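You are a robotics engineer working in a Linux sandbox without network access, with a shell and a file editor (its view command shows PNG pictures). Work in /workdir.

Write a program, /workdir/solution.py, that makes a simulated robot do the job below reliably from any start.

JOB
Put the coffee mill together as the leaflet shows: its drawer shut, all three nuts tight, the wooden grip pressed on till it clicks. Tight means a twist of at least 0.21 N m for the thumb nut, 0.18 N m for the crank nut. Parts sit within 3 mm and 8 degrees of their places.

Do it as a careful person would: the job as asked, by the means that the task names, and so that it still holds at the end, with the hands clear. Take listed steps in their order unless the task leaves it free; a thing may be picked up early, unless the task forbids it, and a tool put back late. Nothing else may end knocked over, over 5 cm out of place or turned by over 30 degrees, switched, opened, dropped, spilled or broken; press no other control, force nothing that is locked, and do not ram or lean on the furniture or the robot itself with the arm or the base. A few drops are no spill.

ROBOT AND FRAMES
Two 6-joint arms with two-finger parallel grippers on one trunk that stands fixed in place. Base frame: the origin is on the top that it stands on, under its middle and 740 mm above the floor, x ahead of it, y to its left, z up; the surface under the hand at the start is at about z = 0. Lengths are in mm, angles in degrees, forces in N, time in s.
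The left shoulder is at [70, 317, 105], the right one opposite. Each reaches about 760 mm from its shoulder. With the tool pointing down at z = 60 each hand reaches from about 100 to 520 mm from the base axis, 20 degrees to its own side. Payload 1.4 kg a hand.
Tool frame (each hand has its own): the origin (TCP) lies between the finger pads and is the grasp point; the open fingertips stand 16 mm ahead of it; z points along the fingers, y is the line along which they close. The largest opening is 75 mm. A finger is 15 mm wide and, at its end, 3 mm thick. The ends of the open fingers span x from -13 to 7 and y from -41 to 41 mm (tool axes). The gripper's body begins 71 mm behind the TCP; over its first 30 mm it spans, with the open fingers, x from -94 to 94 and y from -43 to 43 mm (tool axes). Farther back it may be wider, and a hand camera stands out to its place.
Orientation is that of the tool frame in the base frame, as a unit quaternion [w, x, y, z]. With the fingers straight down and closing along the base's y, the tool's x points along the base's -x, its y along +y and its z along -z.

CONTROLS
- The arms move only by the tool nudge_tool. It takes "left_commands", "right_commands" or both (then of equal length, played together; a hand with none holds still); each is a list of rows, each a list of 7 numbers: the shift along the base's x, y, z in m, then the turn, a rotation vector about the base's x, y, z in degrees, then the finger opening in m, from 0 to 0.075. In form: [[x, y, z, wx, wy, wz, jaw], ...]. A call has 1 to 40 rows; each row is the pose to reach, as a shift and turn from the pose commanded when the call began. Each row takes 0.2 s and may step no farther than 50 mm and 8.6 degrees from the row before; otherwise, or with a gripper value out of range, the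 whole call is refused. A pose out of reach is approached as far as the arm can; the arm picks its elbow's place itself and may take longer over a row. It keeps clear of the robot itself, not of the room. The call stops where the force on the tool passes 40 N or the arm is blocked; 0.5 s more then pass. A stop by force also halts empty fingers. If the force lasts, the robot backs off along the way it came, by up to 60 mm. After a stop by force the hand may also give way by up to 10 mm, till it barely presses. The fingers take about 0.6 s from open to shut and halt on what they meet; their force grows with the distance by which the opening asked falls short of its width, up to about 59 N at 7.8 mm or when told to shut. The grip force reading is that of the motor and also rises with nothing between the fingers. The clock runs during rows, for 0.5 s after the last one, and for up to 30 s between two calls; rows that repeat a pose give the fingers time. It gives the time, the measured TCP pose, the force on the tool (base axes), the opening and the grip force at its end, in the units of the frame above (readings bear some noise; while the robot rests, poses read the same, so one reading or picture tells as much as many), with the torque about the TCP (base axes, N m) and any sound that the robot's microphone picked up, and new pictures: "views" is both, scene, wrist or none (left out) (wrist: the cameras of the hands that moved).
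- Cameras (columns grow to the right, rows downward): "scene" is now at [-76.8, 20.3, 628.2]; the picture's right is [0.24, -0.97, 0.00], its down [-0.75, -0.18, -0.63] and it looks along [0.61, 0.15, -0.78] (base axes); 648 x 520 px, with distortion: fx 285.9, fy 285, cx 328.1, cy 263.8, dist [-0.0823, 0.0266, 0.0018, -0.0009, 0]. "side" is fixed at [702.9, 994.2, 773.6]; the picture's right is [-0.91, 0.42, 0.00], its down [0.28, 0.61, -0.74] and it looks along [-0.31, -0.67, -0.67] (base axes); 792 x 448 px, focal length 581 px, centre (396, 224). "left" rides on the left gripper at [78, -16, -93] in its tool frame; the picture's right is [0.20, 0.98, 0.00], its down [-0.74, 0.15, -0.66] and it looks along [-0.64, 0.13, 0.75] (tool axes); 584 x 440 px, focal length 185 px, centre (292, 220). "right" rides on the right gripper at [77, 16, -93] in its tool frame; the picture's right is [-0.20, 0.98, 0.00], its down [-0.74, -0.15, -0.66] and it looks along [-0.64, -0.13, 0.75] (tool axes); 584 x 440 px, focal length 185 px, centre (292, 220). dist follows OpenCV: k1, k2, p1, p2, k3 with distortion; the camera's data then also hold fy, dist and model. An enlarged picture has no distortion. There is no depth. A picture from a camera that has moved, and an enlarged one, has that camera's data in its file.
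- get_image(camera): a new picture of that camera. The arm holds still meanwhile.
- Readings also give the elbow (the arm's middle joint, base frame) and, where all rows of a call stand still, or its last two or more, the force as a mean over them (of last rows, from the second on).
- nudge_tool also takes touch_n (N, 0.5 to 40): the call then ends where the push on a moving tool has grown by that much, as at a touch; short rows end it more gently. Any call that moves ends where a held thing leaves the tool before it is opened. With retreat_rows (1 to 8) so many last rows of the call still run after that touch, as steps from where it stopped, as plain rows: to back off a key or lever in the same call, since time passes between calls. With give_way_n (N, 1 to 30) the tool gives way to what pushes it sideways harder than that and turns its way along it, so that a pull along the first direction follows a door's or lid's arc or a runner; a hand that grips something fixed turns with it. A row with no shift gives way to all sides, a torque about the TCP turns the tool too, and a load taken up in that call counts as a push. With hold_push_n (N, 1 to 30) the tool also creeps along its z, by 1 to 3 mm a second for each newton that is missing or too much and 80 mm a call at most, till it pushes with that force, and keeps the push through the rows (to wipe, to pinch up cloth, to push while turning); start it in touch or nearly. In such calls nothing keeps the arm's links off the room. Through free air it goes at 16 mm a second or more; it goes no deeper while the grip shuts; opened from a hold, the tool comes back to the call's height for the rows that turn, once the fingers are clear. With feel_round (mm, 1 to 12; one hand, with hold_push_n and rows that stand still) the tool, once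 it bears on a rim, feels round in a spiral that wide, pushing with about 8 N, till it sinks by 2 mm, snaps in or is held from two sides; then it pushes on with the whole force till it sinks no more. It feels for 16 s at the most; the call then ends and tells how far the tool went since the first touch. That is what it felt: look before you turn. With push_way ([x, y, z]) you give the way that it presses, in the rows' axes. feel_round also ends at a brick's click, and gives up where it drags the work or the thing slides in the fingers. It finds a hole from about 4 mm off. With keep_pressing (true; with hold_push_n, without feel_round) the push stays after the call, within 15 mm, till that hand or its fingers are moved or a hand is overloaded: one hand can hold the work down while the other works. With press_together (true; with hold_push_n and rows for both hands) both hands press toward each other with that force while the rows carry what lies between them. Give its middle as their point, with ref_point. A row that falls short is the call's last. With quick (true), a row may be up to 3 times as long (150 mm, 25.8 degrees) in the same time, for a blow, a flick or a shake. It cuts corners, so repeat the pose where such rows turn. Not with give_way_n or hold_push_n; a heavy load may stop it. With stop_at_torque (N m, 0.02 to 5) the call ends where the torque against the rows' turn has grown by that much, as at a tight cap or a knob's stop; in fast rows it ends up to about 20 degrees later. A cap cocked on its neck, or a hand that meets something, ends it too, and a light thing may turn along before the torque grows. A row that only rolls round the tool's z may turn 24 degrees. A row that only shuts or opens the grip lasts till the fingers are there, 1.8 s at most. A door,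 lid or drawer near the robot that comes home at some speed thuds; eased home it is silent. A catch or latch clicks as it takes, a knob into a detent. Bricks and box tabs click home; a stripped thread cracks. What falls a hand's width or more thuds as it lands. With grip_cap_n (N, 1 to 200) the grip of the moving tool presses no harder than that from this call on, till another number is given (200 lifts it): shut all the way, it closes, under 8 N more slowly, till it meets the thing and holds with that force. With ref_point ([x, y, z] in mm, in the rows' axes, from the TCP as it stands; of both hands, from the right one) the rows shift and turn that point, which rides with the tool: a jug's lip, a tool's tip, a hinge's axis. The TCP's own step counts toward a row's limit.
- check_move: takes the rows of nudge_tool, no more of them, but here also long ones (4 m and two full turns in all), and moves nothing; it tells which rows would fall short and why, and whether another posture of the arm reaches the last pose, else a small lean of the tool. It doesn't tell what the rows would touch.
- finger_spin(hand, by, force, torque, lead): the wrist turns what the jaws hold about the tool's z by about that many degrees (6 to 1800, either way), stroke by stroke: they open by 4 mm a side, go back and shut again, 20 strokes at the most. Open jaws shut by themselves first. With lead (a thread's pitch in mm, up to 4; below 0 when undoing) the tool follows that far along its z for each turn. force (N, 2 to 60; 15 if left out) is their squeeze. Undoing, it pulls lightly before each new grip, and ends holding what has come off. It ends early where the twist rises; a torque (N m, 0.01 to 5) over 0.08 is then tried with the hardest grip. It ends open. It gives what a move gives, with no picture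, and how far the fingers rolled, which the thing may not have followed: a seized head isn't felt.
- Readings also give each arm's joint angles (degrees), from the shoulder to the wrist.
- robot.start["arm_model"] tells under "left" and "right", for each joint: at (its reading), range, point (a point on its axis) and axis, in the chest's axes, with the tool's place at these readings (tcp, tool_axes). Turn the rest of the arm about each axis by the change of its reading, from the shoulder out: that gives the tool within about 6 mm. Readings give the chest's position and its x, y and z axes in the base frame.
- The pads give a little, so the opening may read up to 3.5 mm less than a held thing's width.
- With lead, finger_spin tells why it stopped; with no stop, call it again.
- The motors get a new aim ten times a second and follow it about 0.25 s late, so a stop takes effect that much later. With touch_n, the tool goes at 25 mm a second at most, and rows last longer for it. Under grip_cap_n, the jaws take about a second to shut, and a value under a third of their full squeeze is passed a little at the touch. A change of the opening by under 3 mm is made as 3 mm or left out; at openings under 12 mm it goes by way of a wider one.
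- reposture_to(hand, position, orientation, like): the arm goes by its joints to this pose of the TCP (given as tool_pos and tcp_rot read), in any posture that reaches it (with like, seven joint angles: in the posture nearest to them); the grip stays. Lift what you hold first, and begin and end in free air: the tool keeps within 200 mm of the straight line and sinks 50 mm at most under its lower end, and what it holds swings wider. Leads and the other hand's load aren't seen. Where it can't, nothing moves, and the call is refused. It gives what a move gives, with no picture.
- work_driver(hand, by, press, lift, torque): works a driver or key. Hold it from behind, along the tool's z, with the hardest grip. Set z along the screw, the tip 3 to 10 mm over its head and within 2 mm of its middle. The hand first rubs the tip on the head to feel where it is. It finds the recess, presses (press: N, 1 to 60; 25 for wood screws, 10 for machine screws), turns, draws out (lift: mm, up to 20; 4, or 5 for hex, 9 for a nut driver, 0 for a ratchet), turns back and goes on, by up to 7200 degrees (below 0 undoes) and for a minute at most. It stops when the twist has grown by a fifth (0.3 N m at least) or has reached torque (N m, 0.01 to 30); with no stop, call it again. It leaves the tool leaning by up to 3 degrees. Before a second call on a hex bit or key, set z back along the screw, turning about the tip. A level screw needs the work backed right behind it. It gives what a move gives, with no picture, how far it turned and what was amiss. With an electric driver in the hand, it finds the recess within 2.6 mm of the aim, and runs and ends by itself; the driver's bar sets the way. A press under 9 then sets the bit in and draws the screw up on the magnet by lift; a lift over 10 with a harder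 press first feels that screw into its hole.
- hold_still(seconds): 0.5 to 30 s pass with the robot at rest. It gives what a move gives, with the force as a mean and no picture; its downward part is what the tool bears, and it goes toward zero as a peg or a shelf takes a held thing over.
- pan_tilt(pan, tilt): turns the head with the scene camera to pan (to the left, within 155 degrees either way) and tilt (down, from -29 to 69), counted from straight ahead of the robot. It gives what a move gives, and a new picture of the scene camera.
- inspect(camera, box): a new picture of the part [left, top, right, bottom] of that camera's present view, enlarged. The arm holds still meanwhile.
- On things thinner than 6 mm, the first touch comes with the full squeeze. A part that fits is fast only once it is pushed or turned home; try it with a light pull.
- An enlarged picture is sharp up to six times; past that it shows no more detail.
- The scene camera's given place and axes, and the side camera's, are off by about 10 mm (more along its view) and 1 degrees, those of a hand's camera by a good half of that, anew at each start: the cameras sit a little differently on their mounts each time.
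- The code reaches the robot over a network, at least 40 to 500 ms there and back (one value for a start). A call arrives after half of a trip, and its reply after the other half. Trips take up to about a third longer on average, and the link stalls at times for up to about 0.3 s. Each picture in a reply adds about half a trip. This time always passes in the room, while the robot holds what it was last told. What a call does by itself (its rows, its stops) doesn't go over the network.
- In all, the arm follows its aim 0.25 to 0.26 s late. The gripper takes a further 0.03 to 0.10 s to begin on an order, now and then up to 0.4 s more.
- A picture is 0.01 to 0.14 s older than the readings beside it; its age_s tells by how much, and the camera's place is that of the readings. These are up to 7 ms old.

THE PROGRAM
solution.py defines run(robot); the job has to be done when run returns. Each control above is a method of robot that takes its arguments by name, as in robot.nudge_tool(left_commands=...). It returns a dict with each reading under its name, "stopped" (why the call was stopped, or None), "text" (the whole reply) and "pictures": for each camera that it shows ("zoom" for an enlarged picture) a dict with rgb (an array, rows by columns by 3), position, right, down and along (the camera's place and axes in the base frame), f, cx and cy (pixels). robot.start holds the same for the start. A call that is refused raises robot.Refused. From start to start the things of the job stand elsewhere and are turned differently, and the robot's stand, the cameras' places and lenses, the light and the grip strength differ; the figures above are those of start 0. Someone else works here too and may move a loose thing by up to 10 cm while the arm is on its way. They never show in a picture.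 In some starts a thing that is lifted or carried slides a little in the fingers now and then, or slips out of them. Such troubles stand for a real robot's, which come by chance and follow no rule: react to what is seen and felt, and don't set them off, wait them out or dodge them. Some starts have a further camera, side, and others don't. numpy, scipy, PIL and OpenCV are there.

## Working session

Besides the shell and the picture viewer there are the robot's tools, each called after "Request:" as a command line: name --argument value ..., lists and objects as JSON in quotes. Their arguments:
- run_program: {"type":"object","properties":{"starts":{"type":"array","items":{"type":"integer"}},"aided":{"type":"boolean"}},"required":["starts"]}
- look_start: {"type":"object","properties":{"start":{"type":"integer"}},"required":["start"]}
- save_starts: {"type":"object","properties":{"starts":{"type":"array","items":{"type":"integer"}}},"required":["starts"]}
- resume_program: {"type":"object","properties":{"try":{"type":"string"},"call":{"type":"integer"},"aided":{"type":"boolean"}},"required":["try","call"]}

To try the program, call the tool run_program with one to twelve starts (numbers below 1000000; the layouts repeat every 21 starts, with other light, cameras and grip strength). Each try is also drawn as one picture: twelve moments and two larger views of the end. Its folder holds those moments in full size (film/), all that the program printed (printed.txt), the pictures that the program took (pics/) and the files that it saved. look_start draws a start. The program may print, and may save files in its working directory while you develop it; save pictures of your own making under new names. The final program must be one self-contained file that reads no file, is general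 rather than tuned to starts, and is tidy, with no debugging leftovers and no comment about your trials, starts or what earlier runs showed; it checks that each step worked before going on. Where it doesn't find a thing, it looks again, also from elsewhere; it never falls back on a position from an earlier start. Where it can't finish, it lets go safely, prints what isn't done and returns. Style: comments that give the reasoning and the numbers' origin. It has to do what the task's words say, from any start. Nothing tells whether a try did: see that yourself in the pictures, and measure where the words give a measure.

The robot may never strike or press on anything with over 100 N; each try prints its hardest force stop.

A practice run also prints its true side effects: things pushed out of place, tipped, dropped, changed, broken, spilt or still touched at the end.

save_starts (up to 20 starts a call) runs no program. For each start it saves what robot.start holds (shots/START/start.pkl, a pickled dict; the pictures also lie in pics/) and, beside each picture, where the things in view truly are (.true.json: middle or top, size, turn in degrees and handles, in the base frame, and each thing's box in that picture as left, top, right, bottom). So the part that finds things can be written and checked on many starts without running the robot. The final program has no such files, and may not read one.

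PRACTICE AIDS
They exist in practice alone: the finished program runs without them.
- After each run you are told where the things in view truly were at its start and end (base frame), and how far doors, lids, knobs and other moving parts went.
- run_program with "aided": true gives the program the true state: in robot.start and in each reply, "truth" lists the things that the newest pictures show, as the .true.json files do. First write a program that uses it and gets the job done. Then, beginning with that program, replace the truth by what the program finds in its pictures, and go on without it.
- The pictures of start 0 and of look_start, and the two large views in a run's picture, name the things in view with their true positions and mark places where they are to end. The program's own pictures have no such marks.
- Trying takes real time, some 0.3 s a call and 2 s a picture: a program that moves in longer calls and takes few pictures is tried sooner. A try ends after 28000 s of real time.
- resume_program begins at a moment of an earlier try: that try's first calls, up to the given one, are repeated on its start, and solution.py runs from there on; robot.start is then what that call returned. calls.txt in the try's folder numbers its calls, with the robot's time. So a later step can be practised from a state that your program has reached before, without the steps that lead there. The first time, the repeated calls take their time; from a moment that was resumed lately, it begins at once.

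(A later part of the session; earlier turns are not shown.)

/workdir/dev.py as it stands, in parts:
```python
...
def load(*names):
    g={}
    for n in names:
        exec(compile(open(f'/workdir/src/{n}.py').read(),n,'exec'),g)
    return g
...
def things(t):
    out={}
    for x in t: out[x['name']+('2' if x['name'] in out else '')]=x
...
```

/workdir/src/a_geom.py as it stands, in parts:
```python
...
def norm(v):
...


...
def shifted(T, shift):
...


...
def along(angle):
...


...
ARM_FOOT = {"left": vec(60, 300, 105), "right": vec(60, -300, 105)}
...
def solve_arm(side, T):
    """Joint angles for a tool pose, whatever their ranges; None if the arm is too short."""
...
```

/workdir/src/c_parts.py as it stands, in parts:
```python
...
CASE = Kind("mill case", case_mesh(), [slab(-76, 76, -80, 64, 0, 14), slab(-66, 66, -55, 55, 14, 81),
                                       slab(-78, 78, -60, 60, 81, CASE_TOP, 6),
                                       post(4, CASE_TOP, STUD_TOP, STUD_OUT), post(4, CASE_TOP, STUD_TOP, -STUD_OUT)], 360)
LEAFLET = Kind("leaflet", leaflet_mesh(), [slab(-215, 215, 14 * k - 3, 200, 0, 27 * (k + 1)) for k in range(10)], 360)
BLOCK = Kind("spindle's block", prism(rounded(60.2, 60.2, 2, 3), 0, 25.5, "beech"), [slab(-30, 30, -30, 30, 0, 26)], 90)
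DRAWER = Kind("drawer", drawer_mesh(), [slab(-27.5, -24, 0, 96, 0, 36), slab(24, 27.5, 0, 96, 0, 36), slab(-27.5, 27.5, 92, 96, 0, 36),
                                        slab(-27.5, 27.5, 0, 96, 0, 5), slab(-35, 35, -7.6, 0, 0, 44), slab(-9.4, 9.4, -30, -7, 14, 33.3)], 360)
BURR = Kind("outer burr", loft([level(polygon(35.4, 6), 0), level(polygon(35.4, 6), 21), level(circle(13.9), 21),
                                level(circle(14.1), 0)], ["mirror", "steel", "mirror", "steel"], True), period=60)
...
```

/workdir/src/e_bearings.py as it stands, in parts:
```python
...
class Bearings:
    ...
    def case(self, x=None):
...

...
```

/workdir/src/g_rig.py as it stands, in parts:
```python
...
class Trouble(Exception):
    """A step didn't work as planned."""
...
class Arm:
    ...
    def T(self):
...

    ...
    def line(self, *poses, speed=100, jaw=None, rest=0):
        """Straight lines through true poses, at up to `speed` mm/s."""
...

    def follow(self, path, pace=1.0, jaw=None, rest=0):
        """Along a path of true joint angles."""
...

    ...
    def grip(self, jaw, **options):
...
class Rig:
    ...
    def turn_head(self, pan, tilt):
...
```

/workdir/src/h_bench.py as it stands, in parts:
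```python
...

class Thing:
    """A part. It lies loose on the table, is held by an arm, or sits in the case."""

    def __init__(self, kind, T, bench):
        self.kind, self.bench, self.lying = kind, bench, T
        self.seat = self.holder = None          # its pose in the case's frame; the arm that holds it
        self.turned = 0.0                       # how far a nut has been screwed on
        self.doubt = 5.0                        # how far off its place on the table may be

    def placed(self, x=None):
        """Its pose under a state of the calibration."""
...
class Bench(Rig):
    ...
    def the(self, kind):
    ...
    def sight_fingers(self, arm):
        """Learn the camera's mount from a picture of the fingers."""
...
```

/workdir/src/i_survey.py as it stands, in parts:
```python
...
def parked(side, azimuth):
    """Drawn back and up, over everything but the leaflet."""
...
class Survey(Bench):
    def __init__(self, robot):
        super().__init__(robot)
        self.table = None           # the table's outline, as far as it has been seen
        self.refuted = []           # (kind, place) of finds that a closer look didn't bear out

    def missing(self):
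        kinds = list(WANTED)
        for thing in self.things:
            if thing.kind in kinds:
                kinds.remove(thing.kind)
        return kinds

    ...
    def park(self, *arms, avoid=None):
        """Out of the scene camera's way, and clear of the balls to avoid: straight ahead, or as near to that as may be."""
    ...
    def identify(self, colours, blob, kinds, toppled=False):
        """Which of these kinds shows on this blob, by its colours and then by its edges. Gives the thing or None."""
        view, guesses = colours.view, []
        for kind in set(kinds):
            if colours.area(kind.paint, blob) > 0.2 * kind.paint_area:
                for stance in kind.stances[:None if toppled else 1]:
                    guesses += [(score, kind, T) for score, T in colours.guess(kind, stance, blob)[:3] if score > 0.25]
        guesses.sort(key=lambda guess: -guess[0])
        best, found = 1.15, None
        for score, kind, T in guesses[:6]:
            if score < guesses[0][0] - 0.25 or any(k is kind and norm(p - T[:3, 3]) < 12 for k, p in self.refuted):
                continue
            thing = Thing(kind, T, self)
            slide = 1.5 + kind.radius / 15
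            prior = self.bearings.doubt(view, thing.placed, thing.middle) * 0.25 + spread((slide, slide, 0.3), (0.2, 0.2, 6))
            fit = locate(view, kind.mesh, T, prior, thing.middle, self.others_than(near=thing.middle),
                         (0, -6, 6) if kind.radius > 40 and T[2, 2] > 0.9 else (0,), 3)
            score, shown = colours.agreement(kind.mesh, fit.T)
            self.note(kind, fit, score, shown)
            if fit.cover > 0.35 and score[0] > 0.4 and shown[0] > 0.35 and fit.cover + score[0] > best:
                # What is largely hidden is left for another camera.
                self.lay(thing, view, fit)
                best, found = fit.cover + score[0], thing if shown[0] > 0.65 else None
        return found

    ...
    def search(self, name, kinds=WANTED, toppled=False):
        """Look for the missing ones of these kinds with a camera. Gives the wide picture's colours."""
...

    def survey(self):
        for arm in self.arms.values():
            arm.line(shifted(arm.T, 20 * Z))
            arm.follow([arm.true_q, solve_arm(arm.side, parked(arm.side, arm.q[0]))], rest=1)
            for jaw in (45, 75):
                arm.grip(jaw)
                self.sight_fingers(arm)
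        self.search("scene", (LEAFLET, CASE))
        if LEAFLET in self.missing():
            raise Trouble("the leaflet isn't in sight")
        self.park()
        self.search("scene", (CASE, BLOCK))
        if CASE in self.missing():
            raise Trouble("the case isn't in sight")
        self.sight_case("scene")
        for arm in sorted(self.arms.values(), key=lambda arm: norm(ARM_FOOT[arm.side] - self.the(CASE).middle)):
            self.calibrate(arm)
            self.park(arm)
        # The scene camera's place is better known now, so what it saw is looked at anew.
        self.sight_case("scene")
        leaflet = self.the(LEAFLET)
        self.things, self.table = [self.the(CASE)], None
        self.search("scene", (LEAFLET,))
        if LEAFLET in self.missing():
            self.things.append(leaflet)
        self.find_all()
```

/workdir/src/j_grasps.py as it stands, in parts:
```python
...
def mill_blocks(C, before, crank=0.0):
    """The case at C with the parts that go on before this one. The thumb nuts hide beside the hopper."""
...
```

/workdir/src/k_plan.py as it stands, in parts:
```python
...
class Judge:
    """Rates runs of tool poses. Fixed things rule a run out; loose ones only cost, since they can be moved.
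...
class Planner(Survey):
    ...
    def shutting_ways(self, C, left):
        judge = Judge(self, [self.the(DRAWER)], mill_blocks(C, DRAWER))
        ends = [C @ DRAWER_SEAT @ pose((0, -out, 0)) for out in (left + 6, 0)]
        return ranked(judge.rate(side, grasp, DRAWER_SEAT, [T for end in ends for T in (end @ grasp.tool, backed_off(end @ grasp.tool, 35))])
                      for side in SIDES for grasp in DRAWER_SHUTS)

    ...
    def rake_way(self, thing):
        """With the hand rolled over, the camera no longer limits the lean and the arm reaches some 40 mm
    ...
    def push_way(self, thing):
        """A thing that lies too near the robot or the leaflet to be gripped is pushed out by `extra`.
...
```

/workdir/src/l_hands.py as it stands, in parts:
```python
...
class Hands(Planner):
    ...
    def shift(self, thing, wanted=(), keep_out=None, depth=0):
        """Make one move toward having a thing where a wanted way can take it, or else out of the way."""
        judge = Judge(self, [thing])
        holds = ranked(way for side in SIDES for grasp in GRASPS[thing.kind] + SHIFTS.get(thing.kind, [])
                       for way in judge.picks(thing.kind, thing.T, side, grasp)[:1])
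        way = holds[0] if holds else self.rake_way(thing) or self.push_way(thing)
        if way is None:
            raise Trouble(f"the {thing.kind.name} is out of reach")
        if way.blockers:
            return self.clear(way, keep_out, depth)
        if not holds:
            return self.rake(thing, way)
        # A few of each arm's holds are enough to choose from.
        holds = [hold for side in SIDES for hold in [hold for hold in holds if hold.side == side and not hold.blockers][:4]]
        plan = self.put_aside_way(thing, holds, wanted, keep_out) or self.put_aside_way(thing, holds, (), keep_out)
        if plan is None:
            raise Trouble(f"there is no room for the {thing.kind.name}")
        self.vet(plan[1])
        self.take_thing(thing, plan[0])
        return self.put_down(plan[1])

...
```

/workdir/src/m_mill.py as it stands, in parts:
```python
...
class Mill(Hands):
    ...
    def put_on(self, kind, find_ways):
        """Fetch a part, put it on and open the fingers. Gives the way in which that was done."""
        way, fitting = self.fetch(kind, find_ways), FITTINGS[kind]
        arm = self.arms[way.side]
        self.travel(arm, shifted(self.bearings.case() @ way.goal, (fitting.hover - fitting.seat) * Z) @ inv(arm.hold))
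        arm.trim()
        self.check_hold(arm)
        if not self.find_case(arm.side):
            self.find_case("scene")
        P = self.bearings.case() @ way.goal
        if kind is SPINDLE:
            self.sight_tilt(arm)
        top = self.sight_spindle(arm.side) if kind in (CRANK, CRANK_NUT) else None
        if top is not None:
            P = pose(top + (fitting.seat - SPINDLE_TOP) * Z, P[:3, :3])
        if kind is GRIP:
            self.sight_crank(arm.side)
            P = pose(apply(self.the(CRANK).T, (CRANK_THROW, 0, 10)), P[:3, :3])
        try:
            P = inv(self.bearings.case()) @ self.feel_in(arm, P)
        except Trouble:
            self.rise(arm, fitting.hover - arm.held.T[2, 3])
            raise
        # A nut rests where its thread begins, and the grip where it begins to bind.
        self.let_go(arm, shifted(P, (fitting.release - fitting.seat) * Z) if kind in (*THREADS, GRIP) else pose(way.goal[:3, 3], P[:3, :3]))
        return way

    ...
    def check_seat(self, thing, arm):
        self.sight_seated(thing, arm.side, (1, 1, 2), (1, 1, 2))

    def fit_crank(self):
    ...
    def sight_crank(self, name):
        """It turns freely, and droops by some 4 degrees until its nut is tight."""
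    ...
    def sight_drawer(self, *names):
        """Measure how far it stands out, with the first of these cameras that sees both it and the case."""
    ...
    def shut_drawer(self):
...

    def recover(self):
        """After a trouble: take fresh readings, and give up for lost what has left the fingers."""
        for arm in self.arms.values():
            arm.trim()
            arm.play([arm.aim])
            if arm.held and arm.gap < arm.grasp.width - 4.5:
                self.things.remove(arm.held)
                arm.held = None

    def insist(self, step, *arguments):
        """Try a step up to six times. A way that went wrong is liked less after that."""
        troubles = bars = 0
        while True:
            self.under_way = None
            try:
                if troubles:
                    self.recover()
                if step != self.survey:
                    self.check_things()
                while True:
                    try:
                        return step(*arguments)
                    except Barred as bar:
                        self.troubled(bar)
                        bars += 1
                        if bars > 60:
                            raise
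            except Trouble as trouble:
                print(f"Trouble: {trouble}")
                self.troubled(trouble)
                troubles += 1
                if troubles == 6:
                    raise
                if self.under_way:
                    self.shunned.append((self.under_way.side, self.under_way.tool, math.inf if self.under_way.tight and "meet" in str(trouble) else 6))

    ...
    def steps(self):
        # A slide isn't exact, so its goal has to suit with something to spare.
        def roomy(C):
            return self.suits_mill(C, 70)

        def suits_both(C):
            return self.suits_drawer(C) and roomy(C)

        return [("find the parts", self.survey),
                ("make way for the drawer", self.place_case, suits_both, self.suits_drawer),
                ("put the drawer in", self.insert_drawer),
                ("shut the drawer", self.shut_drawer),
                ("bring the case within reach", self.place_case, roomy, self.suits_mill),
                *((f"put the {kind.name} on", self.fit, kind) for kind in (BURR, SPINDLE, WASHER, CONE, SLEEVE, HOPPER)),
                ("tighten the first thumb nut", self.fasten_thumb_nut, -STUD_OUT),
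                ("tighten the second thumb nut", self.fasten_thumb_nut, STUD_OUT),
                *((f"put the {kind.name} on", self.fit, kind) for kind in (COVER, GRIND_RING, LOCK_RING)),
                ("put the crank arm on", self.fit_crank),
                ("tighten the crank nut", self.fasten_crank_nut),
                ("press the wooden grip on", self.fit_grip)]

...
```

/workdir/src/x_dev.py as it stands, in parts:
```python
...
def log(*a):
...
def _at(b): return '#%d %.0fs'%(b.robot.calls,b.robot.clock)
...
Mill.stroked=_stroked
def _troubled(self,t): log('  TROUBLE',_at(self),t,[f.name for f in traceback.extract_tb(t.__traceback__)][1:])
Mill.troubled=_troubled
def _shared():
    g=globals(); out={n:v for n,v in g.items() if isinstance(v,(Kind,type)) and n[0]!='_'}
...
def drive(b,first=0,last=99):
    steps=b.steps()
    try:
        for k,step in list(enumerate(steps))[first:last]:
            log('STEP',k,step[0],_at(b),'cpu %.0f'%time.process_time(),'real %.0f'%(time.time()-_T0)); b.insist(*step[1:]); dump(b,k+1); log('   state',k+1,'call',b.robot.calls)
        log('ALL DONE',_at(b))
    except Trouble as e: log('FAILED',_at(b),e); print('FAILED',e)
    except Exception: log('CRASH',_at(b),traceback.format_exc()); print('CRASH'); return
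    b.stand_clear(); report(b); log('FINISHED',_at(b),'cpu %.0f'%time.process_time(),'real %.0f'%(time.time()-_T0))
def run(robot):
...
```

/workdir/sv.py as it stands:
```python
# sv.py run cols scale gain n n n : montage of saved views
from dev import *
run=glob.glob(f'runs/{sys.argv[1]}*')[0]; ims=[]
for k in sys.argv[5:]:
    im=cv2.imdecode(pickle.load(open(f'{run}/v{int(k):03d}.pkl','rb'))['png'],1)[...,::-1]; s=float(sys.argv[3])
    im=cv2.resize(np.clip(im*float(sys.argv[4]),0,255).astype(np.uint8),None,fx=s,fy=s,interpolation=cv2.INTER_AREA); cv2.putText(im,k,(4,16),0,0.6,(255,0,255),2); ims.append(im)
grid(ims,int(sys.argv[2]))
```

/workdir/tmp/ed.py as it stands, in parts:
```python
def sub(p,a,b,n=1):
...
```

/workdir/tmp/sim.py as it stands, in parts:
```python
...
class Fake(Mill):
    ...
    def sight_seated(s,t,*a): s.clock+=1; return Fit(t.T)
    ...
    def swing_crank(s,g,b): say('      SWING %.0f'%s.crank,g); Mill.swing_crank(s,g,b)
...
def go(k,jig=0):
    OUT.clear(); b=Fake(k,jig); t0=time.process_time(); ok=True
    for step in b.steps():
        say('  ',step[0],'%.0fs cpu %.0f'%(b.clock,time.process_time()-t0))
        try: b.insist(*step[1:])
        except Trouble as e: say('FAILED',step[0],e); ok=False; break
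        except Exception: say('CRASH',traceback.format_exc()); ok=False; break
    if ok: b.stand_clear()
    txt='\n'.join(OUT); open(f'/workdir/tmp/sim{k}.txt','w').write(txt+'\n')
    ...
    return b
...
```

```bash
cd /workdir && grep -h "sight_seated" runs/03[0-2]*/log.txt runs/02[5-9]*/log.txt | sed 's/^ *sight_seated //' | awk '{$1="";$2="";print}' | sort | cut -c1-190 | grep -v drawer | head -120
```

```text
  cone burr left 1.0 1.0 2.0 1.0 1.0 2.0 => fit(0.76 n357 s0.6 [ 0.4 0.4 0.5 -0.1 -0.2 0.3]) TRUE [ 0. 0.5 93. ] yaw 131 tilt 0
  cone burr left 1.0 1.0 2.0 1.0 1.0 2.0 => fit(0.78 n355 s0.6 [ 0.4 0.2 0.5 -0. -0.3 -0.7]) TRUE [ 0. 0.5 93. ] yaw 145 tilt 0
  cone burr left 1.0 1.0 2.0 1.0 1.0 2.0 => fit(0.81 n332 s0.8 [-0.4 -0.6 0.2 -0.1 -0.3 -0.6]) TRUE [ 0.2 0.9 93. ] yaw -11 tilt 0
  crank arm left 1.0 1.0 2.0 1.0 1.0 2.0 => fit(0.50 n254 s2.8 [ 2.4 -2. 0.7 -0.1 -0.7 0.4]) TRUE [ 0.1 3.5 172. ] yaw 90 tilt 4
  crank arm left 1.0 1.0 2.0 1.0 1.0 2.0 => fit(0.57 n298 s3.8 [ 0. -0.4 0.3 2.7 -2.5 0.7]) TRUE [ 0.9 -0.1 173. ] yaw 1 tilt 4
  crank arm right 1.0 2.0 2.0 5.0 => fit(0.66 n464 s3.5 [-1.5 5. 1.1 0.3 -0.2 0.6]) TRUE [ 1.3 3.5 176. ] yaw 85 tilt 1
  crank arm right 1.0 2.0 2.0 5.0 => fit(0.67 n447 s3.7 [-1.3 5.6 1.1 0.7 -0.6 0.3]) TRUE [ -0. 2.8 173. ] yaw 91 tilt 4
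  crank arm right 1.0 2.0 2.0 5.0 => fit(0.70 n457 s1.9 [-1.5 1.7 0.7 -0.8 0.1 1.4]) TRUE [ 1.4 2.7 176. ] yaw 78 tilt 1
  crank arm scene 1.0 2.0 2.0 5.0 => fit(0.68 n464 s0.2 [ 0.1 0. -0.2 -0. -0.2 0. ]) TRUE [ 0.9 -0.1 173. ] yaw 1 tilt 4
  crank arm scene 1.0 2.0 2.0 5.0 => fit(0.68 n470 s0.3 [ 0.4 -0.3 -0.1 -0.3 -0. -0.4]) TRUE [ 0.9 -0.1 173. ] yaw 1 tilt 4
  crank arm scene 1.0 2.0 2.0 5.0 => fit(0.69 n465 s0.1 [ 0.1 0.1 0.1 -0. -0.1 -0. ]) TRUE [ 0.9 -0.1 173. ] yaw 1 tilt 4
  crank arm scene 1.0 2.0 2.0 5.0 => fit(0.69 n480 s0.1 [ 0.2 0.1 -0. 0.1 -0. 0. ]) TRUE [ 0.9 -0.1 173. ] yaw 1 tilt 4
  crank arm scene 1.0 2.0 2.0 5.0 => fit(0.70 n454 s0.2 [ 0.1 -0. -0.2 -0.1 0.1 0. ]) TRUE [ 0.9 -0.1 173. ] yaw 1 tilt 4
  crank arm scene 1.0 2.0 2.0 5.0 => fit(0.70 n530 s0.4 [ 0.1 0.6 -0. 0. 0. 0.3]) TRUE [ 0. 4.2 172. ] yaw 91 tilt 4
  crank arm scene 1.0 2.0 2.0 5.0 => fit(0.70 n534 s0.5 [-0.4 0.4 -0.5 -0.1 0.1 0.2]) TRUE [ -0. 2.8 172. ] yaw 91 tilt 4
  crank arm scene 1.0 2.0 2.0 5.0 => fit(0.72 n344 s1.2 [ 1. -0.3 0.2 1. 0.8 -3.5]) TRUE [ 1.5 2.1 176. ] yaw 77 tilt 1
  crank arm scene 1.0 2.0 2.0 5.0 => fit(0.72 n418 s2.8 [ 0.9 -3.9 -1.2 -0.3 0.2 -7. ]) TRUE [ 1.4 2.7 176. ] yaw 78 tilt 1
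  crank arm scene 1.0 2.0 2.0 5.0 => fit(0.72 n534 s2.7 [ 2.2 -1.5 0.9 2.8 3.3 0.5]) TRUE [ 0.1 3.5 172. ] yaw 90 tilt 4
  crank arm scene 1.0 2.0 2.0 5.0 => fit(0.73 n165 s2.1 [ 0.5 0.5 0.2 3.4 -2.4 1.1]) TRUE [ 0.9 -0.1 173. ] yaw 1 tilt 4
  crank arm scene 1.0 2.0 2.0 5.0 => fit(0.73 n417 s4.2 [ 1.7 -6.2 -1.7 -2.4 -1.4 -5.9]) TRUE [ 1.3 3.5 176. ] yaw 85 tilt 1
  crank arm scene 1.0 2.0 2.0 5.0 => fit(0.75 n408 s0.5 [ 0.4 0.1 -0.4 -0.2 -0. -0.2]) TRUE [ 1.5 2.1 176. ] yaw 77 tilt 1
  crank arm scene 1.0 2.0 2.0 5.0 => fit(0.75 n415 s0.6 [ 0.5 0.1 -0.5 0.2 -0.1 0.3]) TRUE [ 1.5 2.1 176. ] yaw 77 tilt 1
  crank arm scene 1.0 2.0 2.0 5.0 => fit(0.76 n412 s0.4 [ 0.3 0.1 -0.3 0. -0.1 -0. ]) TRUE [ 1.5 2.1 176. ] yaw 77 tilt 1
  crank arm scene 1.0 2.0 2.0 5.0 => fit(0.76 n447 s0.6 [ 0.5 0.2 -0.5 0. -0.1 -0. ]) TRUE [ 1.5 2.1 176. ] yaw 77 tilt 1
  crank arm scene 1.0 2.0 2.0 5.0 => fit(0.77 n441 s0.6 [ 0.5 0.3 -0.4 0.1 -0. 0.2]) TRUE [ 1.5 2.1 176. ] yaw 77 tilt 1
  crank nut left 1.0 1.0 2.0 1.0 1.0 2.0 => fit(0.61 n179 s3.0 [-3. -0.3 1.8 -0.2 -0.8 0.6]) TRUE [ 1.6 3.3 191. ] yaw 124 tilt 1
  grind ring left 1.0 1.0 2.0 1.0 1.0 2.0 => fit(0.45 n315 s1.3 [ 0.1 -1.4 0.8 0.2 -0. -0.2]) TRUE [ -0.5 1.2 158. ] yaw -46 tilt 0
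  grind ring left 1.0 1.0 2.0 1.0 1.0 2.0 => fit(0.45 n316 s0.9 [ 0.1 -0.8 0.7 0.3 -0.3 0.1]) TRUE [ -0.7 -0.2 158. ] yaw -45 tilt 0
  hopper cover left 1.0 1.0 2.0 1.0 1.0 2.0 => fit(0.73 n395 s0.8 [ 0.2 -0.6 -1. 0. -0.2 0.5]) TRUE [ 0. -0.9 142. ] yaw -178 tilt 0
  hopper cover left 1.0 1.0 2.0 1.0 1.0 2.0 => fit(0.75 n401 s0.9 [ 0.2 -0.4 -1.5 -0. -0.2 0.5]) TRUE [ 0.1 0.5 142. ] yaw -179 tilt 0
  hopper left 1.0 1.0 2.0 1.0 1.0 2.0 => fit(0.78 n369 s1.3 [ 1.5 0.3 -0.2 0.1 -0.1 0.2]) TRUE [ 0.2 0.9 89. ] yaw 0 tilt 0
  hopper left 1.0 1.0 2.0 1.0 1.0 2.0 => fit(0.81 n125 s1.3 [-0.2 1.1 -0.2 -0. 0. -1.8]) TRUE [ 0.7 -0.2 89. ] yaw 180 tilt 0
  hopper left 1.0 1.0 2.0 1.0 1.0 2.0 => fit(0.82 n130 s1.2 [ 0.9 -0. -0.1 -0.1 0.1 -1.8]) TRUE [-0.7 1.2 89. ] yaw 180 tilt 0
  lock ring left 1.0 1.0 2.0 1.0 1.0 2.0 => fit(0.85 n500 s0.5 [ 0.1 -0.2 -0.3 0.1 -0.2 0.7]) TRUE [ 0. -0.9 170. ] yaw -148 tilt 0
  lock ring left 1.0 1.0 2.0 1.0 1.0 2.0 => fit(0.86 n496 s1.2 [ 1.1 0.5 -0.3 0.1 -0.4 0.6]) TRUE [ 0.1 0.5 170. ] yaw -149 tilt 0
  outer burr left 1.0 1.0 2.0 1.0 1.0 2.0 => fit(0.62 n480 s0.8 [ 0.2 -0.6 -0.2 0. 0.1 -1.2]) TRUE [-0.7 0.5 81. ] yaw -3 tilt 0
  outer burr left 1.0 1.0 2.0 1.0 1.0 2.0 => fit(0.62 n489 s1.1 [-1. -0.6 0.2 0.2 -0.3 -0.4]) TRUE [ 0. -0.9 81. ] yaw 59 tilt 0
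  outer burr left 1.0 1.0 2.0 1.0 1.0 2.0 => fit(0.64 n491 s0.4 [ 0.1 0.2 -0.1 -0.1 0.2 0.6]) TRUE [ 0.4 -0.2 81. ] yaw -1 tilt 0
  outer burr left 1.0 1.0 2.0 1.0 1.0 2.0 => fit(0.64 n491 s1.0 [-0.6 -0.8 0.5 -0.2 -0.2 -0.2]) TRUE [-0.7 -0.2 81. ] yaw 60 tilt 0
  outer burr left 1.0 1.0 2.0 1.0 1.0 2.0 => fit(0.66 n484 s0.9 [ 0.2 -0.8 0.1 -0.2 0.1 1.1]) TRUE [-0.1 0.1 81. ] yaw -1 tilt 0
  outer burr left 1.0 1.0 2.0 1.0 1.0 2.0 => fit(0.67 n282 s1.5 [ 0. -0.1 0.4 -0.1 1. -2.3]) TRUE [-0.2 0.5 81. ] yaw 178 tilt 0
  outer burr left 1.0 1.0 2.0 1.0 1.0 2.0 => fit(0.72 n239 s1.4 [-0.5 1.1 0.3 0.4 0.3 1.5]) TRUE [ 0.7 -0.2 81. ] yaw -59 tilt 0
  sleeve left 1.0 1.0 2.0 1.0 1.0 2.0 => fit(0.91 n451 s0.8 [-0.7 -0.3 0.6 -0. -0.3 0.4]) TRUE [ 0.7 -0.2 115. ] yaw 50 tilt 0
  sleeve left 1.0 1.0 2.0 1.0 1.0 2.0 => fit(0.92 n449 s0.9 [-0.7 0.3 0.7 -0. -0.2 0.8]) TRUE [ 0. 0.5 115. ] yaw 36 tilt 0
  sleeve left 1.0 1.0 2.0 1.0 1.0 2.0 => fit(0.92 n455 s1.2 [-0.3 1.2 0.4 0. -0.2 0.8]) TRUE [ -0.7 0.5 115. ] yaw 73 tilt 0
  spindle left 1.0 1.0 2.0 1.0 1.0 2.0 => fit(0.68 n499 s1.0 [-0.1 -0.2 -2. 0.1 0.1 0.3]) TRUE [ 0.7 -0.2 65. ] yaw 1 tilt 0
  spindle left 1.0 1.0 2.0 1.0 1.0 2.0 => fit(0.70 n501 s1.3 [ 0. -0.6 -2.1 0.1 0.5 -0.1]) TRUE [-0.7 -0.2 65. ] yaw 1 tilt 0
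  spindle left 1.0 1.0 2.0 1.0 1.0 2.0 => fit(0.71 n497 s1.3 [-0.4 0.5 -2.2 -0.2 0.4 0.4]) TRUE [-0.1 0.1 65. ] yaw 89 tilt 0
  spindle left 1.0 1.0 2.0 1.0 1.0 2.0 => fit(0.73 n497 s1.5 [-0.1 -0.7 -2.3 0.3 0.6 -0.9]) TRUE [ 1.1 0.5 65. ] yaw -1 tilt 0
  spindle left 1.0 1.0 2.0 1.0 1.0 2.0 => fit(0.74 n476 s1.9 [ 0.6 0.5 -3.4 0.3 0.4 0.5]) TRUE [-0.2 -0.4 65. ] yaw -1 tilt 0
  spindle left 1.0 1.0 2.0 1.0 1.0 2.0 => fit(0.74 n497 s2.4 [ 0.5 1.6 -1.5 -0.3 -0.6 3.2]) TRUE [ 0.7 -0.2 65. ] yaw -1 tilt 0
  spindle left 1.0 1.0 2.0 1.0 1.0 2.0 => fit(0.79 n483 s1.8 [ 0.5 0.8 -2.7 0. 0.8 1.3]) TRUE [-1.1 0.2 65. ] yaw -178 tilt 0
  thrust washer left 1.0 1.0 2.0 1.0 1.0 2.0 => fit(0.64 n228 s0.9 [ 0.3 0.6 -0.7 -0.2 0.5 -0.5]) TRUE [ 0. 0.5 85. ] yaw 133 tilt 0
  thrust washer left 1.0 1.0 2.0 1.0 1.0 2.0 => fit(0.68 n214 s0.9 [-0.3 -0.5 -0.3 -0.3 0.6 0.1]) TRUE [ 0. 0.5 85. ] yaw 135 tilt 0
  thrust washer left 1.0 1.0 2.0 1.0 1.0 2.0 => fit(0.69 n173 s1.0 [-0.5 1. -0.2 0.4 0. -0.3]) TRUE [-0.2 -0.4 85. ] yaw 73 tilt 0
  thrust washer left 1.0 1.0 2.0 1.0 1.0 2.0 => fit(0.72 n185 s0.5 [-0.1 0.1 -0.8 -0.3 0.1 -0.1]) TRUE [-1.1 0.2 85. ] yaw 152 tilt 0
  thumb nut left 1.0 1.0 2.0 1.0 1.0 2.0 => None TRUE [-60.1 1.2 95. ] yaw 120 tilt 0
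  thumb nut left 1.0 1.0 2.0 1.0 1.0 2.0 => fit(0.45 n474 s2.0 [-1.2 -1.3 1.9 -0.5 -0.5 0.1]) TRUE [60.1 -0.2 95. ] yaw 155 tilt 0
  thumb nut left 1.0 1.0 2.0 1.0 1.0 2.0 => fit(0.56 n290 s1.4 [ 1.1 -0.2 0.8 0. -0.9 -0. ]) TRUE [60.3 0.1 95. ] yaw 140 tilt 0
  thumb nut left 1.0 1.0 2.0 1.0 1.0 2.0 => fit(0.59 n270 s1.9 [-1.9 0.3 1.1 0.1 -0.6 -0. ]) TRUE [-60.1 -0.2 95. ] yaw 86 tilt 0
```

```bash
cd /workdir && ls tmp | head -100; ls runs | head -60; ls runs/032_start13 | grep -v "^v[0-9]" 
```

```text
C7.pkl
b.png
caseT.pkl
chk.py
chk2.py
col.py
e1.py
e10.py
e11.py
e12.py
e2.py
e3.py
e4.py
e5.py
e6.py
e7.py
e8.py
e9.py
ed.py
f.py
fake.py
far.py
k.py
k2.py
kin.pkl
lay.py
lay2.py
lay3.py
lay4.py
leaf.pkl
leaf.py
lib1.py
log.txt
m0.png
m12.png
m18.png
m6.png
map.py
mv.py
o1.py
o1.txt
o2.py
o2.txt
o3.py
o4.py
o5.py
o_a.txt
o_b.txt
old_hands.py
pnp.py
replies.txt
rv.py
s1.py
sf.py
sim.py
sim0.txt
sim1.txt
sim10.txt
sim11.txt
sim12.txt
sim13.txt
sim14.txt
sim15.txt
sim16.txt
sim17.txt
sim18.txt
sim19.txt
sim2.txt
sim3.txt
sim4.txt
sim5.txt
sim6.txt
sim7.txt
sim8.txt
sim9.txt
sv.py
t.py
t2.py
t3.py
v1.py
v2.py
v3.py
why.py
x_check.py
002_start7
003_start7
004_start10
004_start13
004_start3
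004_start9
005_start7
006_start9
007_start9
008_start13
008_start24
008_start31
008_start9
009_start13
010_start13
011_start13
012_start13
013_start13
014_start13
015_start13
016_start13
017_start13
018_start13
019_start13
020_start13
021_start13
022_start13
023_start13
024_start13
025_start13
026_start13
027_start21
027_start22
027_start23
027_start24
027_start25
027_start26
027_start27
027_start28
027_start29
027_start30
027_start31
028_start38
029_start32
029_start35
029_start36
029_start40
029_start42
029_start45
030_start32
030_start35
030_start36
030_start40
030_start42
030_start45
031_start13
031_start21
031_start29
031_start31
031_start38
calls.txt
film
film.png
log.txt
pics
printed.txt
replies.txt
solution.py
state_1.pkl
state_10.pkl
state_11.pkl
state_12.pkl
state_13.pkl
state_14.pkl
state_15.pkl
state_16.pkl
state_17.pkl
state_18.pkl
state_2.pkl
state_3.pkl
state_4.pkl
state_5.pkl
state_6.pkl
state_7.pkl
state_8.pkl
state_9.pkl
```

```bash
cd /workdir && ls *.png 2>/dev/null; ls runs/002_start7/pics | head -20; ls runs/003_start7/pics | head; cat tmp/sv.py; grep -n "FOUND leaf\|leaflet" runs/032_start13/log.txt | head -3
```

```text
000_left.json
000_left.png
000_right.json
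000_right.png
000_scene.json
000_scene.png
000_side.json
000_side.png
001_zoom.json
001_zoom.png
002_zoom.json
002_zoom.png
003_zoom.json
003_zoom.png
004_zoom.json
004_zoom.png
005_zoom.json
005_zoom.png
006_zoom.json
006_zoom.png
000_left.json
000_left.png
000_right.json
000_right.png
000_scene.json
000_scene.png
000_side.json
000_side.png
002_scene.json
002_scene.png
"""sv.py cols scale gain kinds(comma, substring; - for none; prefix ! = true pose) run:1,2 ..."""
from tmp.fake import *
from dev import draw,grid,loadview
K={k.name:k for k in g.values() if isinstance(k,Kind)}
def tp(t):
    k,off=NAMES[t['name']]; return k,flat(*t['centre'][:2],t['yaw'],t['foot_top_z'][0])@pose((*off,0))
if __name__=='__main__':
    cols,scale,gain,kinds=int(sys.argv[1]),float(sys.argv[2]),float(sys.argv[3]),sys.argv[4]; ims=[]
    for a in sys.argv[5:]:
        run,ids=a.split(':')
        for i in ids.split(','):
            v=loadview(g,f'runs/{run}/v{int(i):03d}.pkl')
            th=[tp(t) for t in v.d['truth'] if t['name'] in NAMES] if kinds[0]=='!' else [(K[n],T) for n,T in v.d['things']]
            im=draw(g,v,[(k.mesh,T) for k,T in th if any(w in k.name for w in kinds.lstrip('!').split(','))],scale,gain=gain)
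            cv2.putText(im,f'{run[4:]}:{i}',(4,14),0,0.5,(255,255,0),1); ims.append(im)
    grid(ims,cols)
```

View /workdir/runs/032_start13/film.png

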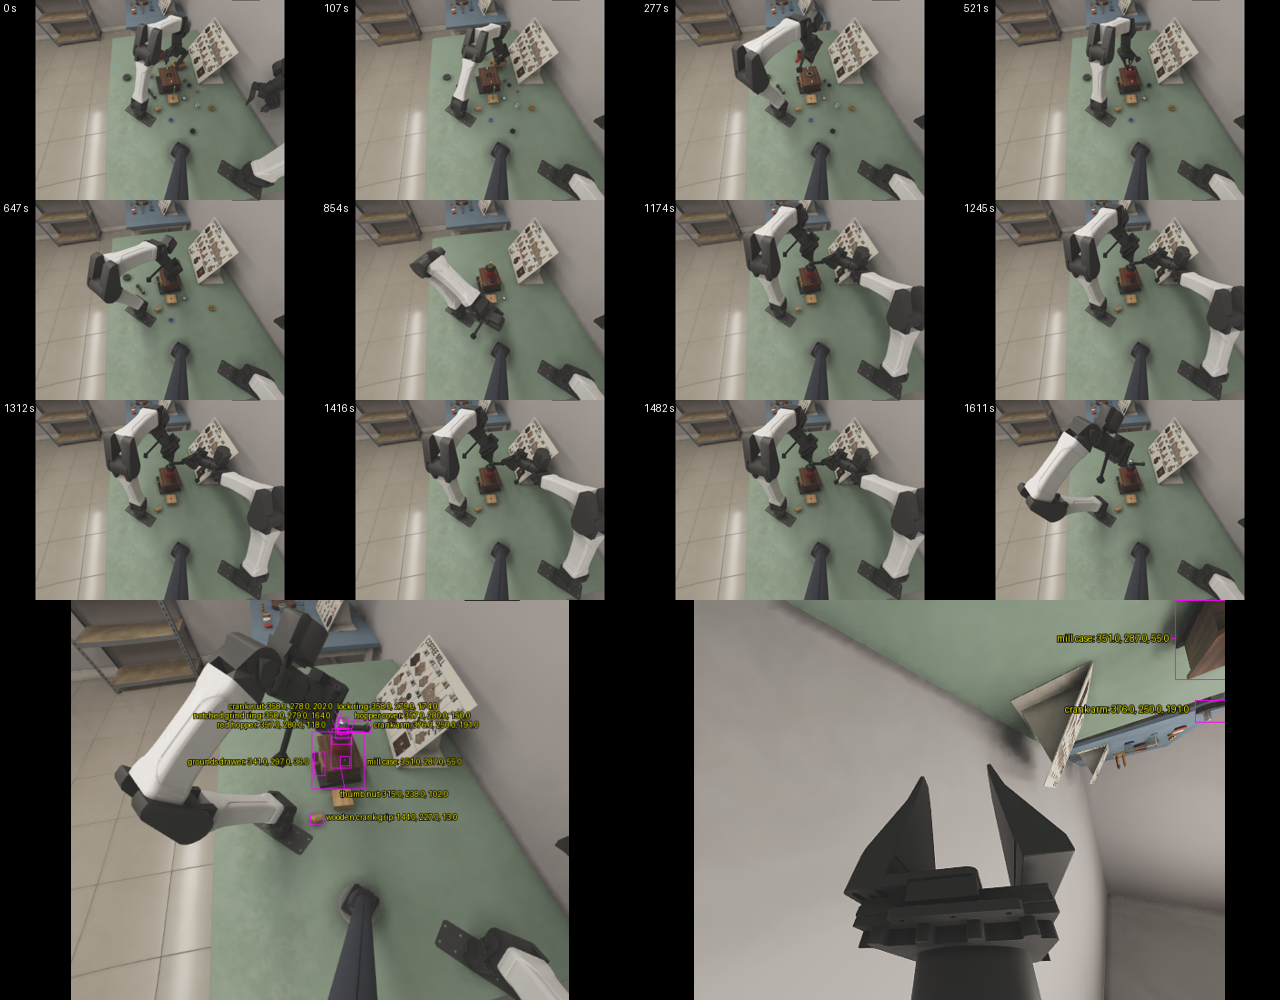

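```bash
cd /workdir && python3 - <<'E'
import cv2,glob,numpy as np
fs=sorted(glob.glob('runs/002_start7/pics/*_zoom.png'))
print(len(fs))
ims=[cv2.resize(cv2.imread(f),(216,173)) for f in fs[:24]]
while len(ims)%6: ims.append(np.zeros_like(ims[0]))
cv2.imwrite('tmp/a.png',np.vstack([np.hstack(ims[i:i+6]) for i in range(0,len(ims),6)]))
E
```

```text
8
```

View /workdir/tmp/a.png

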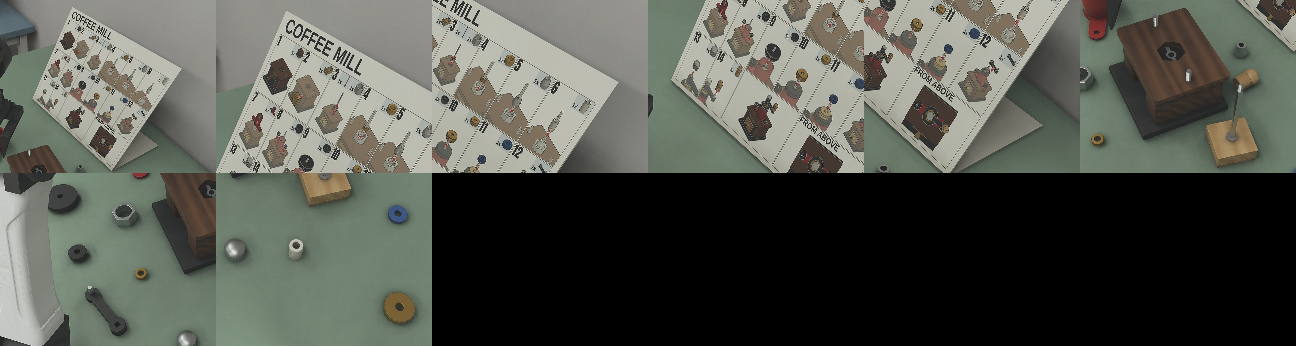

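```bash
cd /workdir && python3 - <<'E'
import cv2,glob,numpy as np
fs=sorted(glob.glob('runs/002_start7/pics/*_zoom.png'))
im=cv2.imread(fs[3]); im2=cv2.imread(fs[4])
a=cv2.resize(im[260:520,250:600],None,fx=2,fy=2,interpolation=cv2.INTER_CUBIC); b=cv2.resize(im2[200:460,70:420],None,fx=2,fy=2,interpolation=cv2.INTER_CUBIC)
cv2.imwrite('tmp/a.png',np.clip(np.hstack([a,b])*1.5,0,255).astype(np.uint8))
E
```

```text
(no output)
```

View /workdir/tmp/a.png

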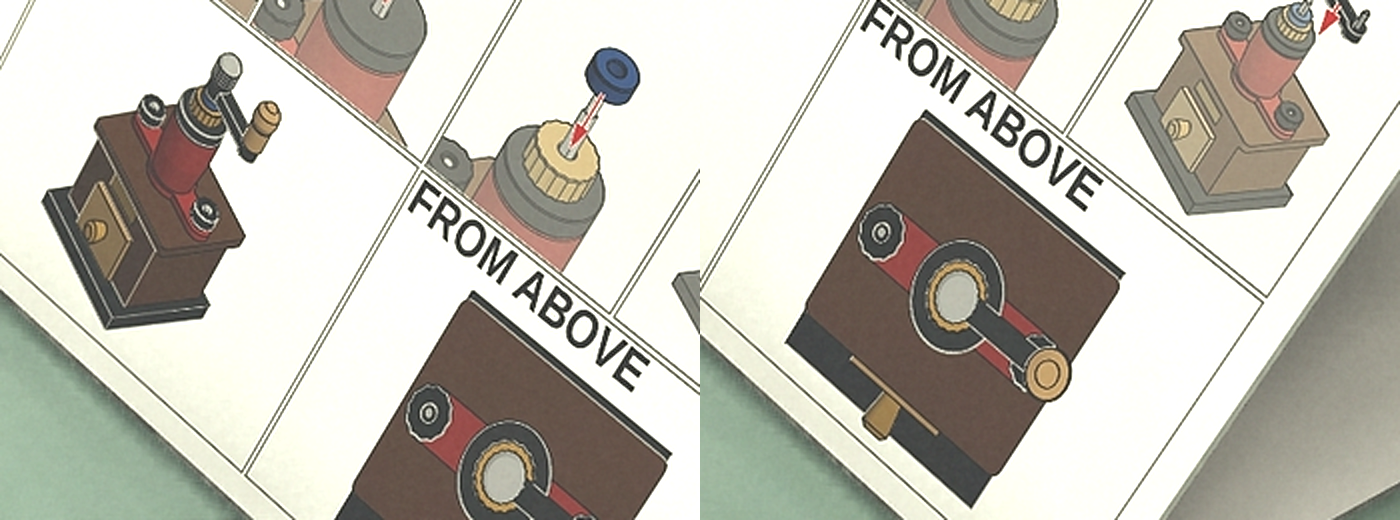

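```bash
cd /workdir && python3 -c "
import pickle,glob
f=sorted(glob.glob('shots/*/start.pkl'))[0]
d=pickle.load(open(f,'rb')); print([k for k in d], d['head pan, tilt'])"
cat tmp/ed.py; cat > tmp/e13.py <<'E'
from tmp.ed import *
sub('l_hands','''        way = holds[0] if holds else self.rake_way(thing) or self.push_way(thing)
''','''        far = min(norm(thing.middle - foot) for foot in ARM_FOOT.values()) > 560
        way = holds[0] if holds else far and self.rake_way(thing) or self.push_way(thing)
''')
sub('m_mill','''        self.sight_seated(thing, arm.side, (1, 1, 2), (1, 1, 2))
''','''        """See a part on its seat. Unseen it may just be hidden, unless it turns up on the table."""
        if self.sight_seated(thing, arm.side, (1, 1, 2), (1, 1, 2)):
            return
        self.park(arm)
        if self.sight_seated(thing, "scene", (1, 1, 2), (1, 1, 2)):
            return
        thing.unsure = True
        self.search("scene", (thing.kind,), toppled=True)
        thing.unsure = thing.kind not in self.missing()
        if thing.unsure:
            self.things.remove(thing)
            raise Trouble(f"the {thing.kind.name} has fallen off")
''')
sub('h_bench','''        self.doubt = 5.0                        # how far off its place on the table may be
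''','''        self.doubt = 5.0                        # how far off its place on the table may be
        self.unsure = False                     # whether it is being looked for elsewhere, too
''')
sub('i_survey','''            if thing.kind in kinds:
                kinds.remove''','''            if thing.kind in kinds and not thing.unsure:
                kinds.remove''')
sub('i_survey','''        self.refuted = []           # (kind, place) of finds that a closer look didn't bear out
''','')
sub('i_survey',''' or any(k is kind and norm(p - T[:3, 3]) < 12 for k, p in self.refuted)''','')
sub('i_survey','''    def survey(self):
        for arm in self.arms.values():
            arm.line(shifted(arm.T, 20 * Z))
            arm.follow([arm.true_q, solve_arm(arm.side, parked(arm.side, arm.q[0]))], rest=1)
            for jaw in (45, 75):
                arm.grip(jaw)
                self.sight_fingers(arm)
        self.search("scene", (LEAFLET, CASE))
        if LEAFLET in self.missing():
            raise Trouble("the leaflet isn't in sight")
        self.park()
        self.search("scene", (CASE, BLOCK))
        if CASE in self.missing():
            raise Trouble("the case isn't in sight")
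''','''    def look_round(self, kind, *others):
        """Find one big thing, if need be with the head turned; others are taken along."""
        pan, tilt = self.robot.start["head pan, tilt"]
        self.search("scene", (kind, *others))
        for aside, up in ((20, 8), (-20, 8), (45, 0), (-45, 0), (0, 20)):
            if kind in self.missing():
                self.turn_head(pan + aside, tilt - up)
                self.search("scene", (kind,))
                self.turn_head(pan, tilt)
        if kind in self.missing():
            raise Trouble(f"the {kind.name} isn't in sight")

    def survey(self):
        for arm in self.arms.values():
            if not self.things and arm.T[2, 3] < 240:
                arm.line(shifted(arm.T, 20 * Z))
                arm.follow([arm.true_q, solve_arm(arm.side, parked(arm.side, arm.q[0]))], rest=1)
            for jaw in (45, 75):
                arm.grip(jaw)
                self.sight_fingers(arm)
        self.look_round(LEAFLET, CASE)
        self.park()
        self.look_round(CASE, BLOCK)
''')
sub('k_plan','''        judge = Judge(self, [self.the(DRAWER)], mill_blocks(C, DRAWER))
        ends =''','''        built = self.the(BURR).seat is not None
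        judge = Judge(self, [self.the(DRAWER)], None if built else mill_blocks(C, DRAWER))
        ends =''')
sub('m_mill','''    def recover(self):''','''    def check_drawer(self):
        self.park()
        if self.sight_drawer("scene") and self.drawer_out > 2.2:
            self.shut_drawer()

    def point_crank(self):
        """The leaflet shows it over the right-hand thumb nut."""
        self.sight_crank("scene")
        self.swing_crank([0], None)

    def recover(self):''')
sub('m_mill','''                ("press the wooden grip on", self.fit_grip)]''','''                ("press the wooden grip on", self.fit_grip),
                ("see that the drawer is still shut", self.check_drawer),
                ("point the crank as the leaflet shows", self.point_crank)]''')
sub('m_mill','''            except Trouble as trouble:
                print(f"Trouble: {trouble}")''','''            except Exception as trouble:        # a fit or a plan may also fail numerically, and work from the next picture
                print(f"Trouble: {trouble}")''')
sub('m_mill','''            except Trouble as trouble:
                print(f"The {arm.side}''','''            except Exception as trouble:
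                print(f"The {arm.side}''')
sub('m_mill','''    except Trouble:
        print("Not done:"''','''    except Exception:
        print("Not done:"''')
sub('x_dev','''def _troubled(self,t): log('  TROUBLE',_at(self),t,[f.name for f in traceback.extract_tb(t.__traceback__)][1:])''','''def _troubled(self,t):
    log('  TROUBLE',_at(self),t,[f.name for f in traceback.extract_tb(t.__traceback__)][1:])
    if not isinstance(t,Trouble): log('CRASH',traceback.format_exc())''')
sub('x_dev','''log('FINISHED',_at(b),''','''import resource; log('FINISHED',_at(b),'rss',resource.getrusage(resource.RUSAGE_SELF).ru_maxrss//1024,''')
sub('h_bench','''class Thing:
    """A part. It lies loose on the table, is held by an arm, or sits in the case."""
''','''class Thing:
    """A part. It lies loose on the table, is held by an arm, or sits in the case."""
''')
E
./py tmp/e13.py; cat tmp/sim.py
```

```text
['stopped', 'text', 'clock', 'left_tool_pos', 'left_tcp_rot', 'left_force', 'left_torque', 'left_finger_gap', 'left_grasp_force', 'left_joint angles', 'left_elbow', 'right_tool_pos', 'right_tcp_rot', 'right_force', 'right_torque', 'right_finger_gap', 'right_grasp_force', 'right_joint angles', 'right_elbow', 'chest position', 'chest axes', 'head pan, tilt', 'pictures', 'arm_model'] [13.7, 50.9]
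def sub(p,a,b,n=1):
    p='/workdir/src/'+p+'.py'; s=open(p).read(); assert a in s,(p,a); open(p,'w').write(s.replace(a,b,n))
def cut(p,a,b,new=''):
    """replace from the start of a up to (not including) b"""
    p='/workdir/src/'+p+'.py'; s=open(p).read(); i=s.index(a); j=s.index(b,i) if b else len(s); open(p,'w').write(s[:i]+new+s[j:])
"""Kinematic dry run of the whole job with perfect sight."""
from tmp.fake import *
import traceback
LEAF=pickle.load(open('/workdir/tmp/leaf.pkl','rb'))
def true_pose(t):
    k,off=NAMES[t['name']]
    if k is GRIP: return flat(*t['centre'][:2],t['yaw'])@pose(-apply(GRIP.stances[0],GRIP.middle)*(1,1,0))@GRIP.stances[0]
    return flat(*t['centre'][:2],t['yaw'],t['foot_top_z'][0])@pose((*off,0))
OUT=[]
def say(*a): OUT.append(' '.join(map(str,a))); V and print(*a,flush=True)
class Fake(Mill):
    def __init__(s,k,jig=0):
        T,table,start,mounts=LEAF[k]; s.robot=None; s.arms={x:Arm(x,s) for x in SIDES}; s.take(start); s.bearings=Bearings(mounts); s.things=[]; s.table=table; s.clock=0; s.width={}; s.refuted=[]; s.shunned=[]; s.under_way=None
        rng=np.random.default_rng(jig); G=flat(*rng.normal(0,6,2),rng.normal(0,1)) if jig else np.eye(4)
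        for t in L[str(k)]:
            th=Thing(NAMES[t['name']][0],G@true_pose(t),s); s.things.append(th)
            if th.kind is CASE: s.bearings.forget_case(th.lying,1,1)
            if th.kind is SPINDLE: s.things.append(Thing(BLOCK,flat(*th.lying[:2,3],yaw_of(th.lying)),s))
        s.things.append(Thing(LEAFLET,T,s))
    def survey(s):
        for arm in s.arms.values():
            arm.line(shifted(arm.T,20*Z)); arm.follow([arm.true_q,solve_arm(arm.side,parked(arm.side,arm.q[0]))],rest=1)
        s.park()
    def check_things(s): s.clock+=1.5
    def find_case(s,name): s.clock+=1; return True
    def sight_loose(s,t,name): s.clock+=1; return (None,Fit(t.T))
    def lay(s,*a): pass
    def sight_tilt(s,*a): pass
    def sight_seated(s,t,*a): s.clock+=1; return Fit(t.T)
    def sight_held(s,arm,*a,**k): s.clock+=1; return Fit(arm.held.T)
    def close_on(s,arm,grasp,*a,**k): s.width[arm.side]=grasp.width; return Mill.close_on(s,arm,grasp,*a,**k)
    def sight_spindle(s,n): return None
    def reach_crank(s,way): s.width[way.side]=way.grasp.width; say('      crank hold',D(way),'crank %.0f'%s.crank); return Mill.reach_crank(s,way)
    def rake(s,t,way): s.width[way.side]=0; say('      RAKE',t.kind.name,D(way),t.middle[:2],way.extra); Mill.rake(s,t,way)
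    def stroked(s,nut,*a): s.turns=nut.turned/360
    def screw(s,nut,way,helper=None): say('      screw',D(way)); s.turns=0; s.span=way.extra; Mill.screw(s,nut,way,helper)
    def take_thing(s,t,way): say('      take',t.kind.name,D(way),t.middle[:2]); Mill.take_thing(s,t,way)
    def put_down(s,way): say('      PUT DOWN',s.arms[way.side].held.kind.name,way.goal[:2,3]); Mill.put_down(s,way)
    def slide_case(s,way): say('      SLIDE',D(way),s.bearings.case()[:2,3],round(yaw_of(s.bearings.case())),'->',way.goal[:2,3],round(yaw_of(way.goal))); Mill.slide_case(s,way)
    def swing_crank(s,g,b): say('      SWING %.0f'%s.crank,g); Mill.swing_crank(s,g,b)
    def troubled(s,t): say('   TROUBLE',t,[f.name for f in traceback.extract_tb(t.__traceback__)][1:])
def D(x): return '(%s lean %.0f sc %.0f %s)'%(x.side,math.degrees(math.acos(np.clip(-x.grasp.tool[2,2],-1,1))),x.score,x.extra if np.isscalar(x.extra) else '')
def play(self,aims,jaws=None,pressing=False,**o):
    b=self.rig; jaws=np.broadcast_to(self.jaw if jaws is None else jaws,len(aims)); b.clock+=0.2*len(aims)+0.8; prev=self.aim; f=3 if o.get('quick') else 1
    who=[x.name for x in traceback.extract_stack()][-5:-1]
    for A in aims:
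        d,a=apart(prev,A); prev=A
        if d>50*f or a>8.6*f: say('   STEP TOO LONG',round(d),round(a,1),who)
        if slack(self.side,A)<-4 : say('   REACH',round(slack(self.side,A)),who); break
    self.aim=self.read=aims[-1]; self.q=solve_arm(self.side,self.aim); self.jaw=float(jaws[-1])
    if self.jaw>self.gap or self.jaw>b.width.get(self.side,0): self.gap=self.jaw
    else: self.gap=max(b.width.get(self.side,0)-1,0)
    self.twist=0.05
    other=self.other; g=least_gap(b.arm_balls(self.side,self.true_q,self.gap),b.arm_balls(other.side,other.true_q,other.gap))
    if g<0: say('   ARMS TOUCH',round(g),who)
    return dict(text='click',stopped='torque' if 'stop_at_torque' in o and b.turns>6 else None)
Arm.play=play
def may_reach(self,T,jaw):
    room=self.rig.room(self); c=room.crowding(room.balls(solve_arm(self.side,T),jaw)); return 55-c>float(os.environ.get('GAP',15))
Arm.may_reach=may_reach
g['print']=lambda *a:None
def go(k,jig=0):
    OUT.clear(); b=Fake(k,jig); t0=time.process_time(); ok=True
    for step in b.steps():
        say('  ',step[0],'%.0fs cpu %.0f'%(b.clock,time.process_time()-t0))
        try: b.insist(*step[1:])
        except Trouble as e: say('FAILED',step[0],e); ok=False; break
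        except Exception: say('CRASH',traceback.format_exc()); ok=False; break
    if ok: b.stand_clear()
    txt='\n'.join(OUT); open(f'/workdir/tmp/sim{k}.txt','w').write(txt+'\n')
    print(k,'OK' if ok else OUT[-1][-600:],'sim %.0f cpu %.0f'%(b.clock,time.process_time()-t0),{w:txt.count(w) for w in ('PUT DOWN','RAKE','SLIDE','SWING','would meet','TROUBLE','TOO LONG','REACH','TOUCH') if w in txt},flush=True)
    return b
V=False
if __name__=='__main__':
    V=len(sys.argv)==2
    for k in sys.argv[1:]: go(*map(int,k.split(':')))
```

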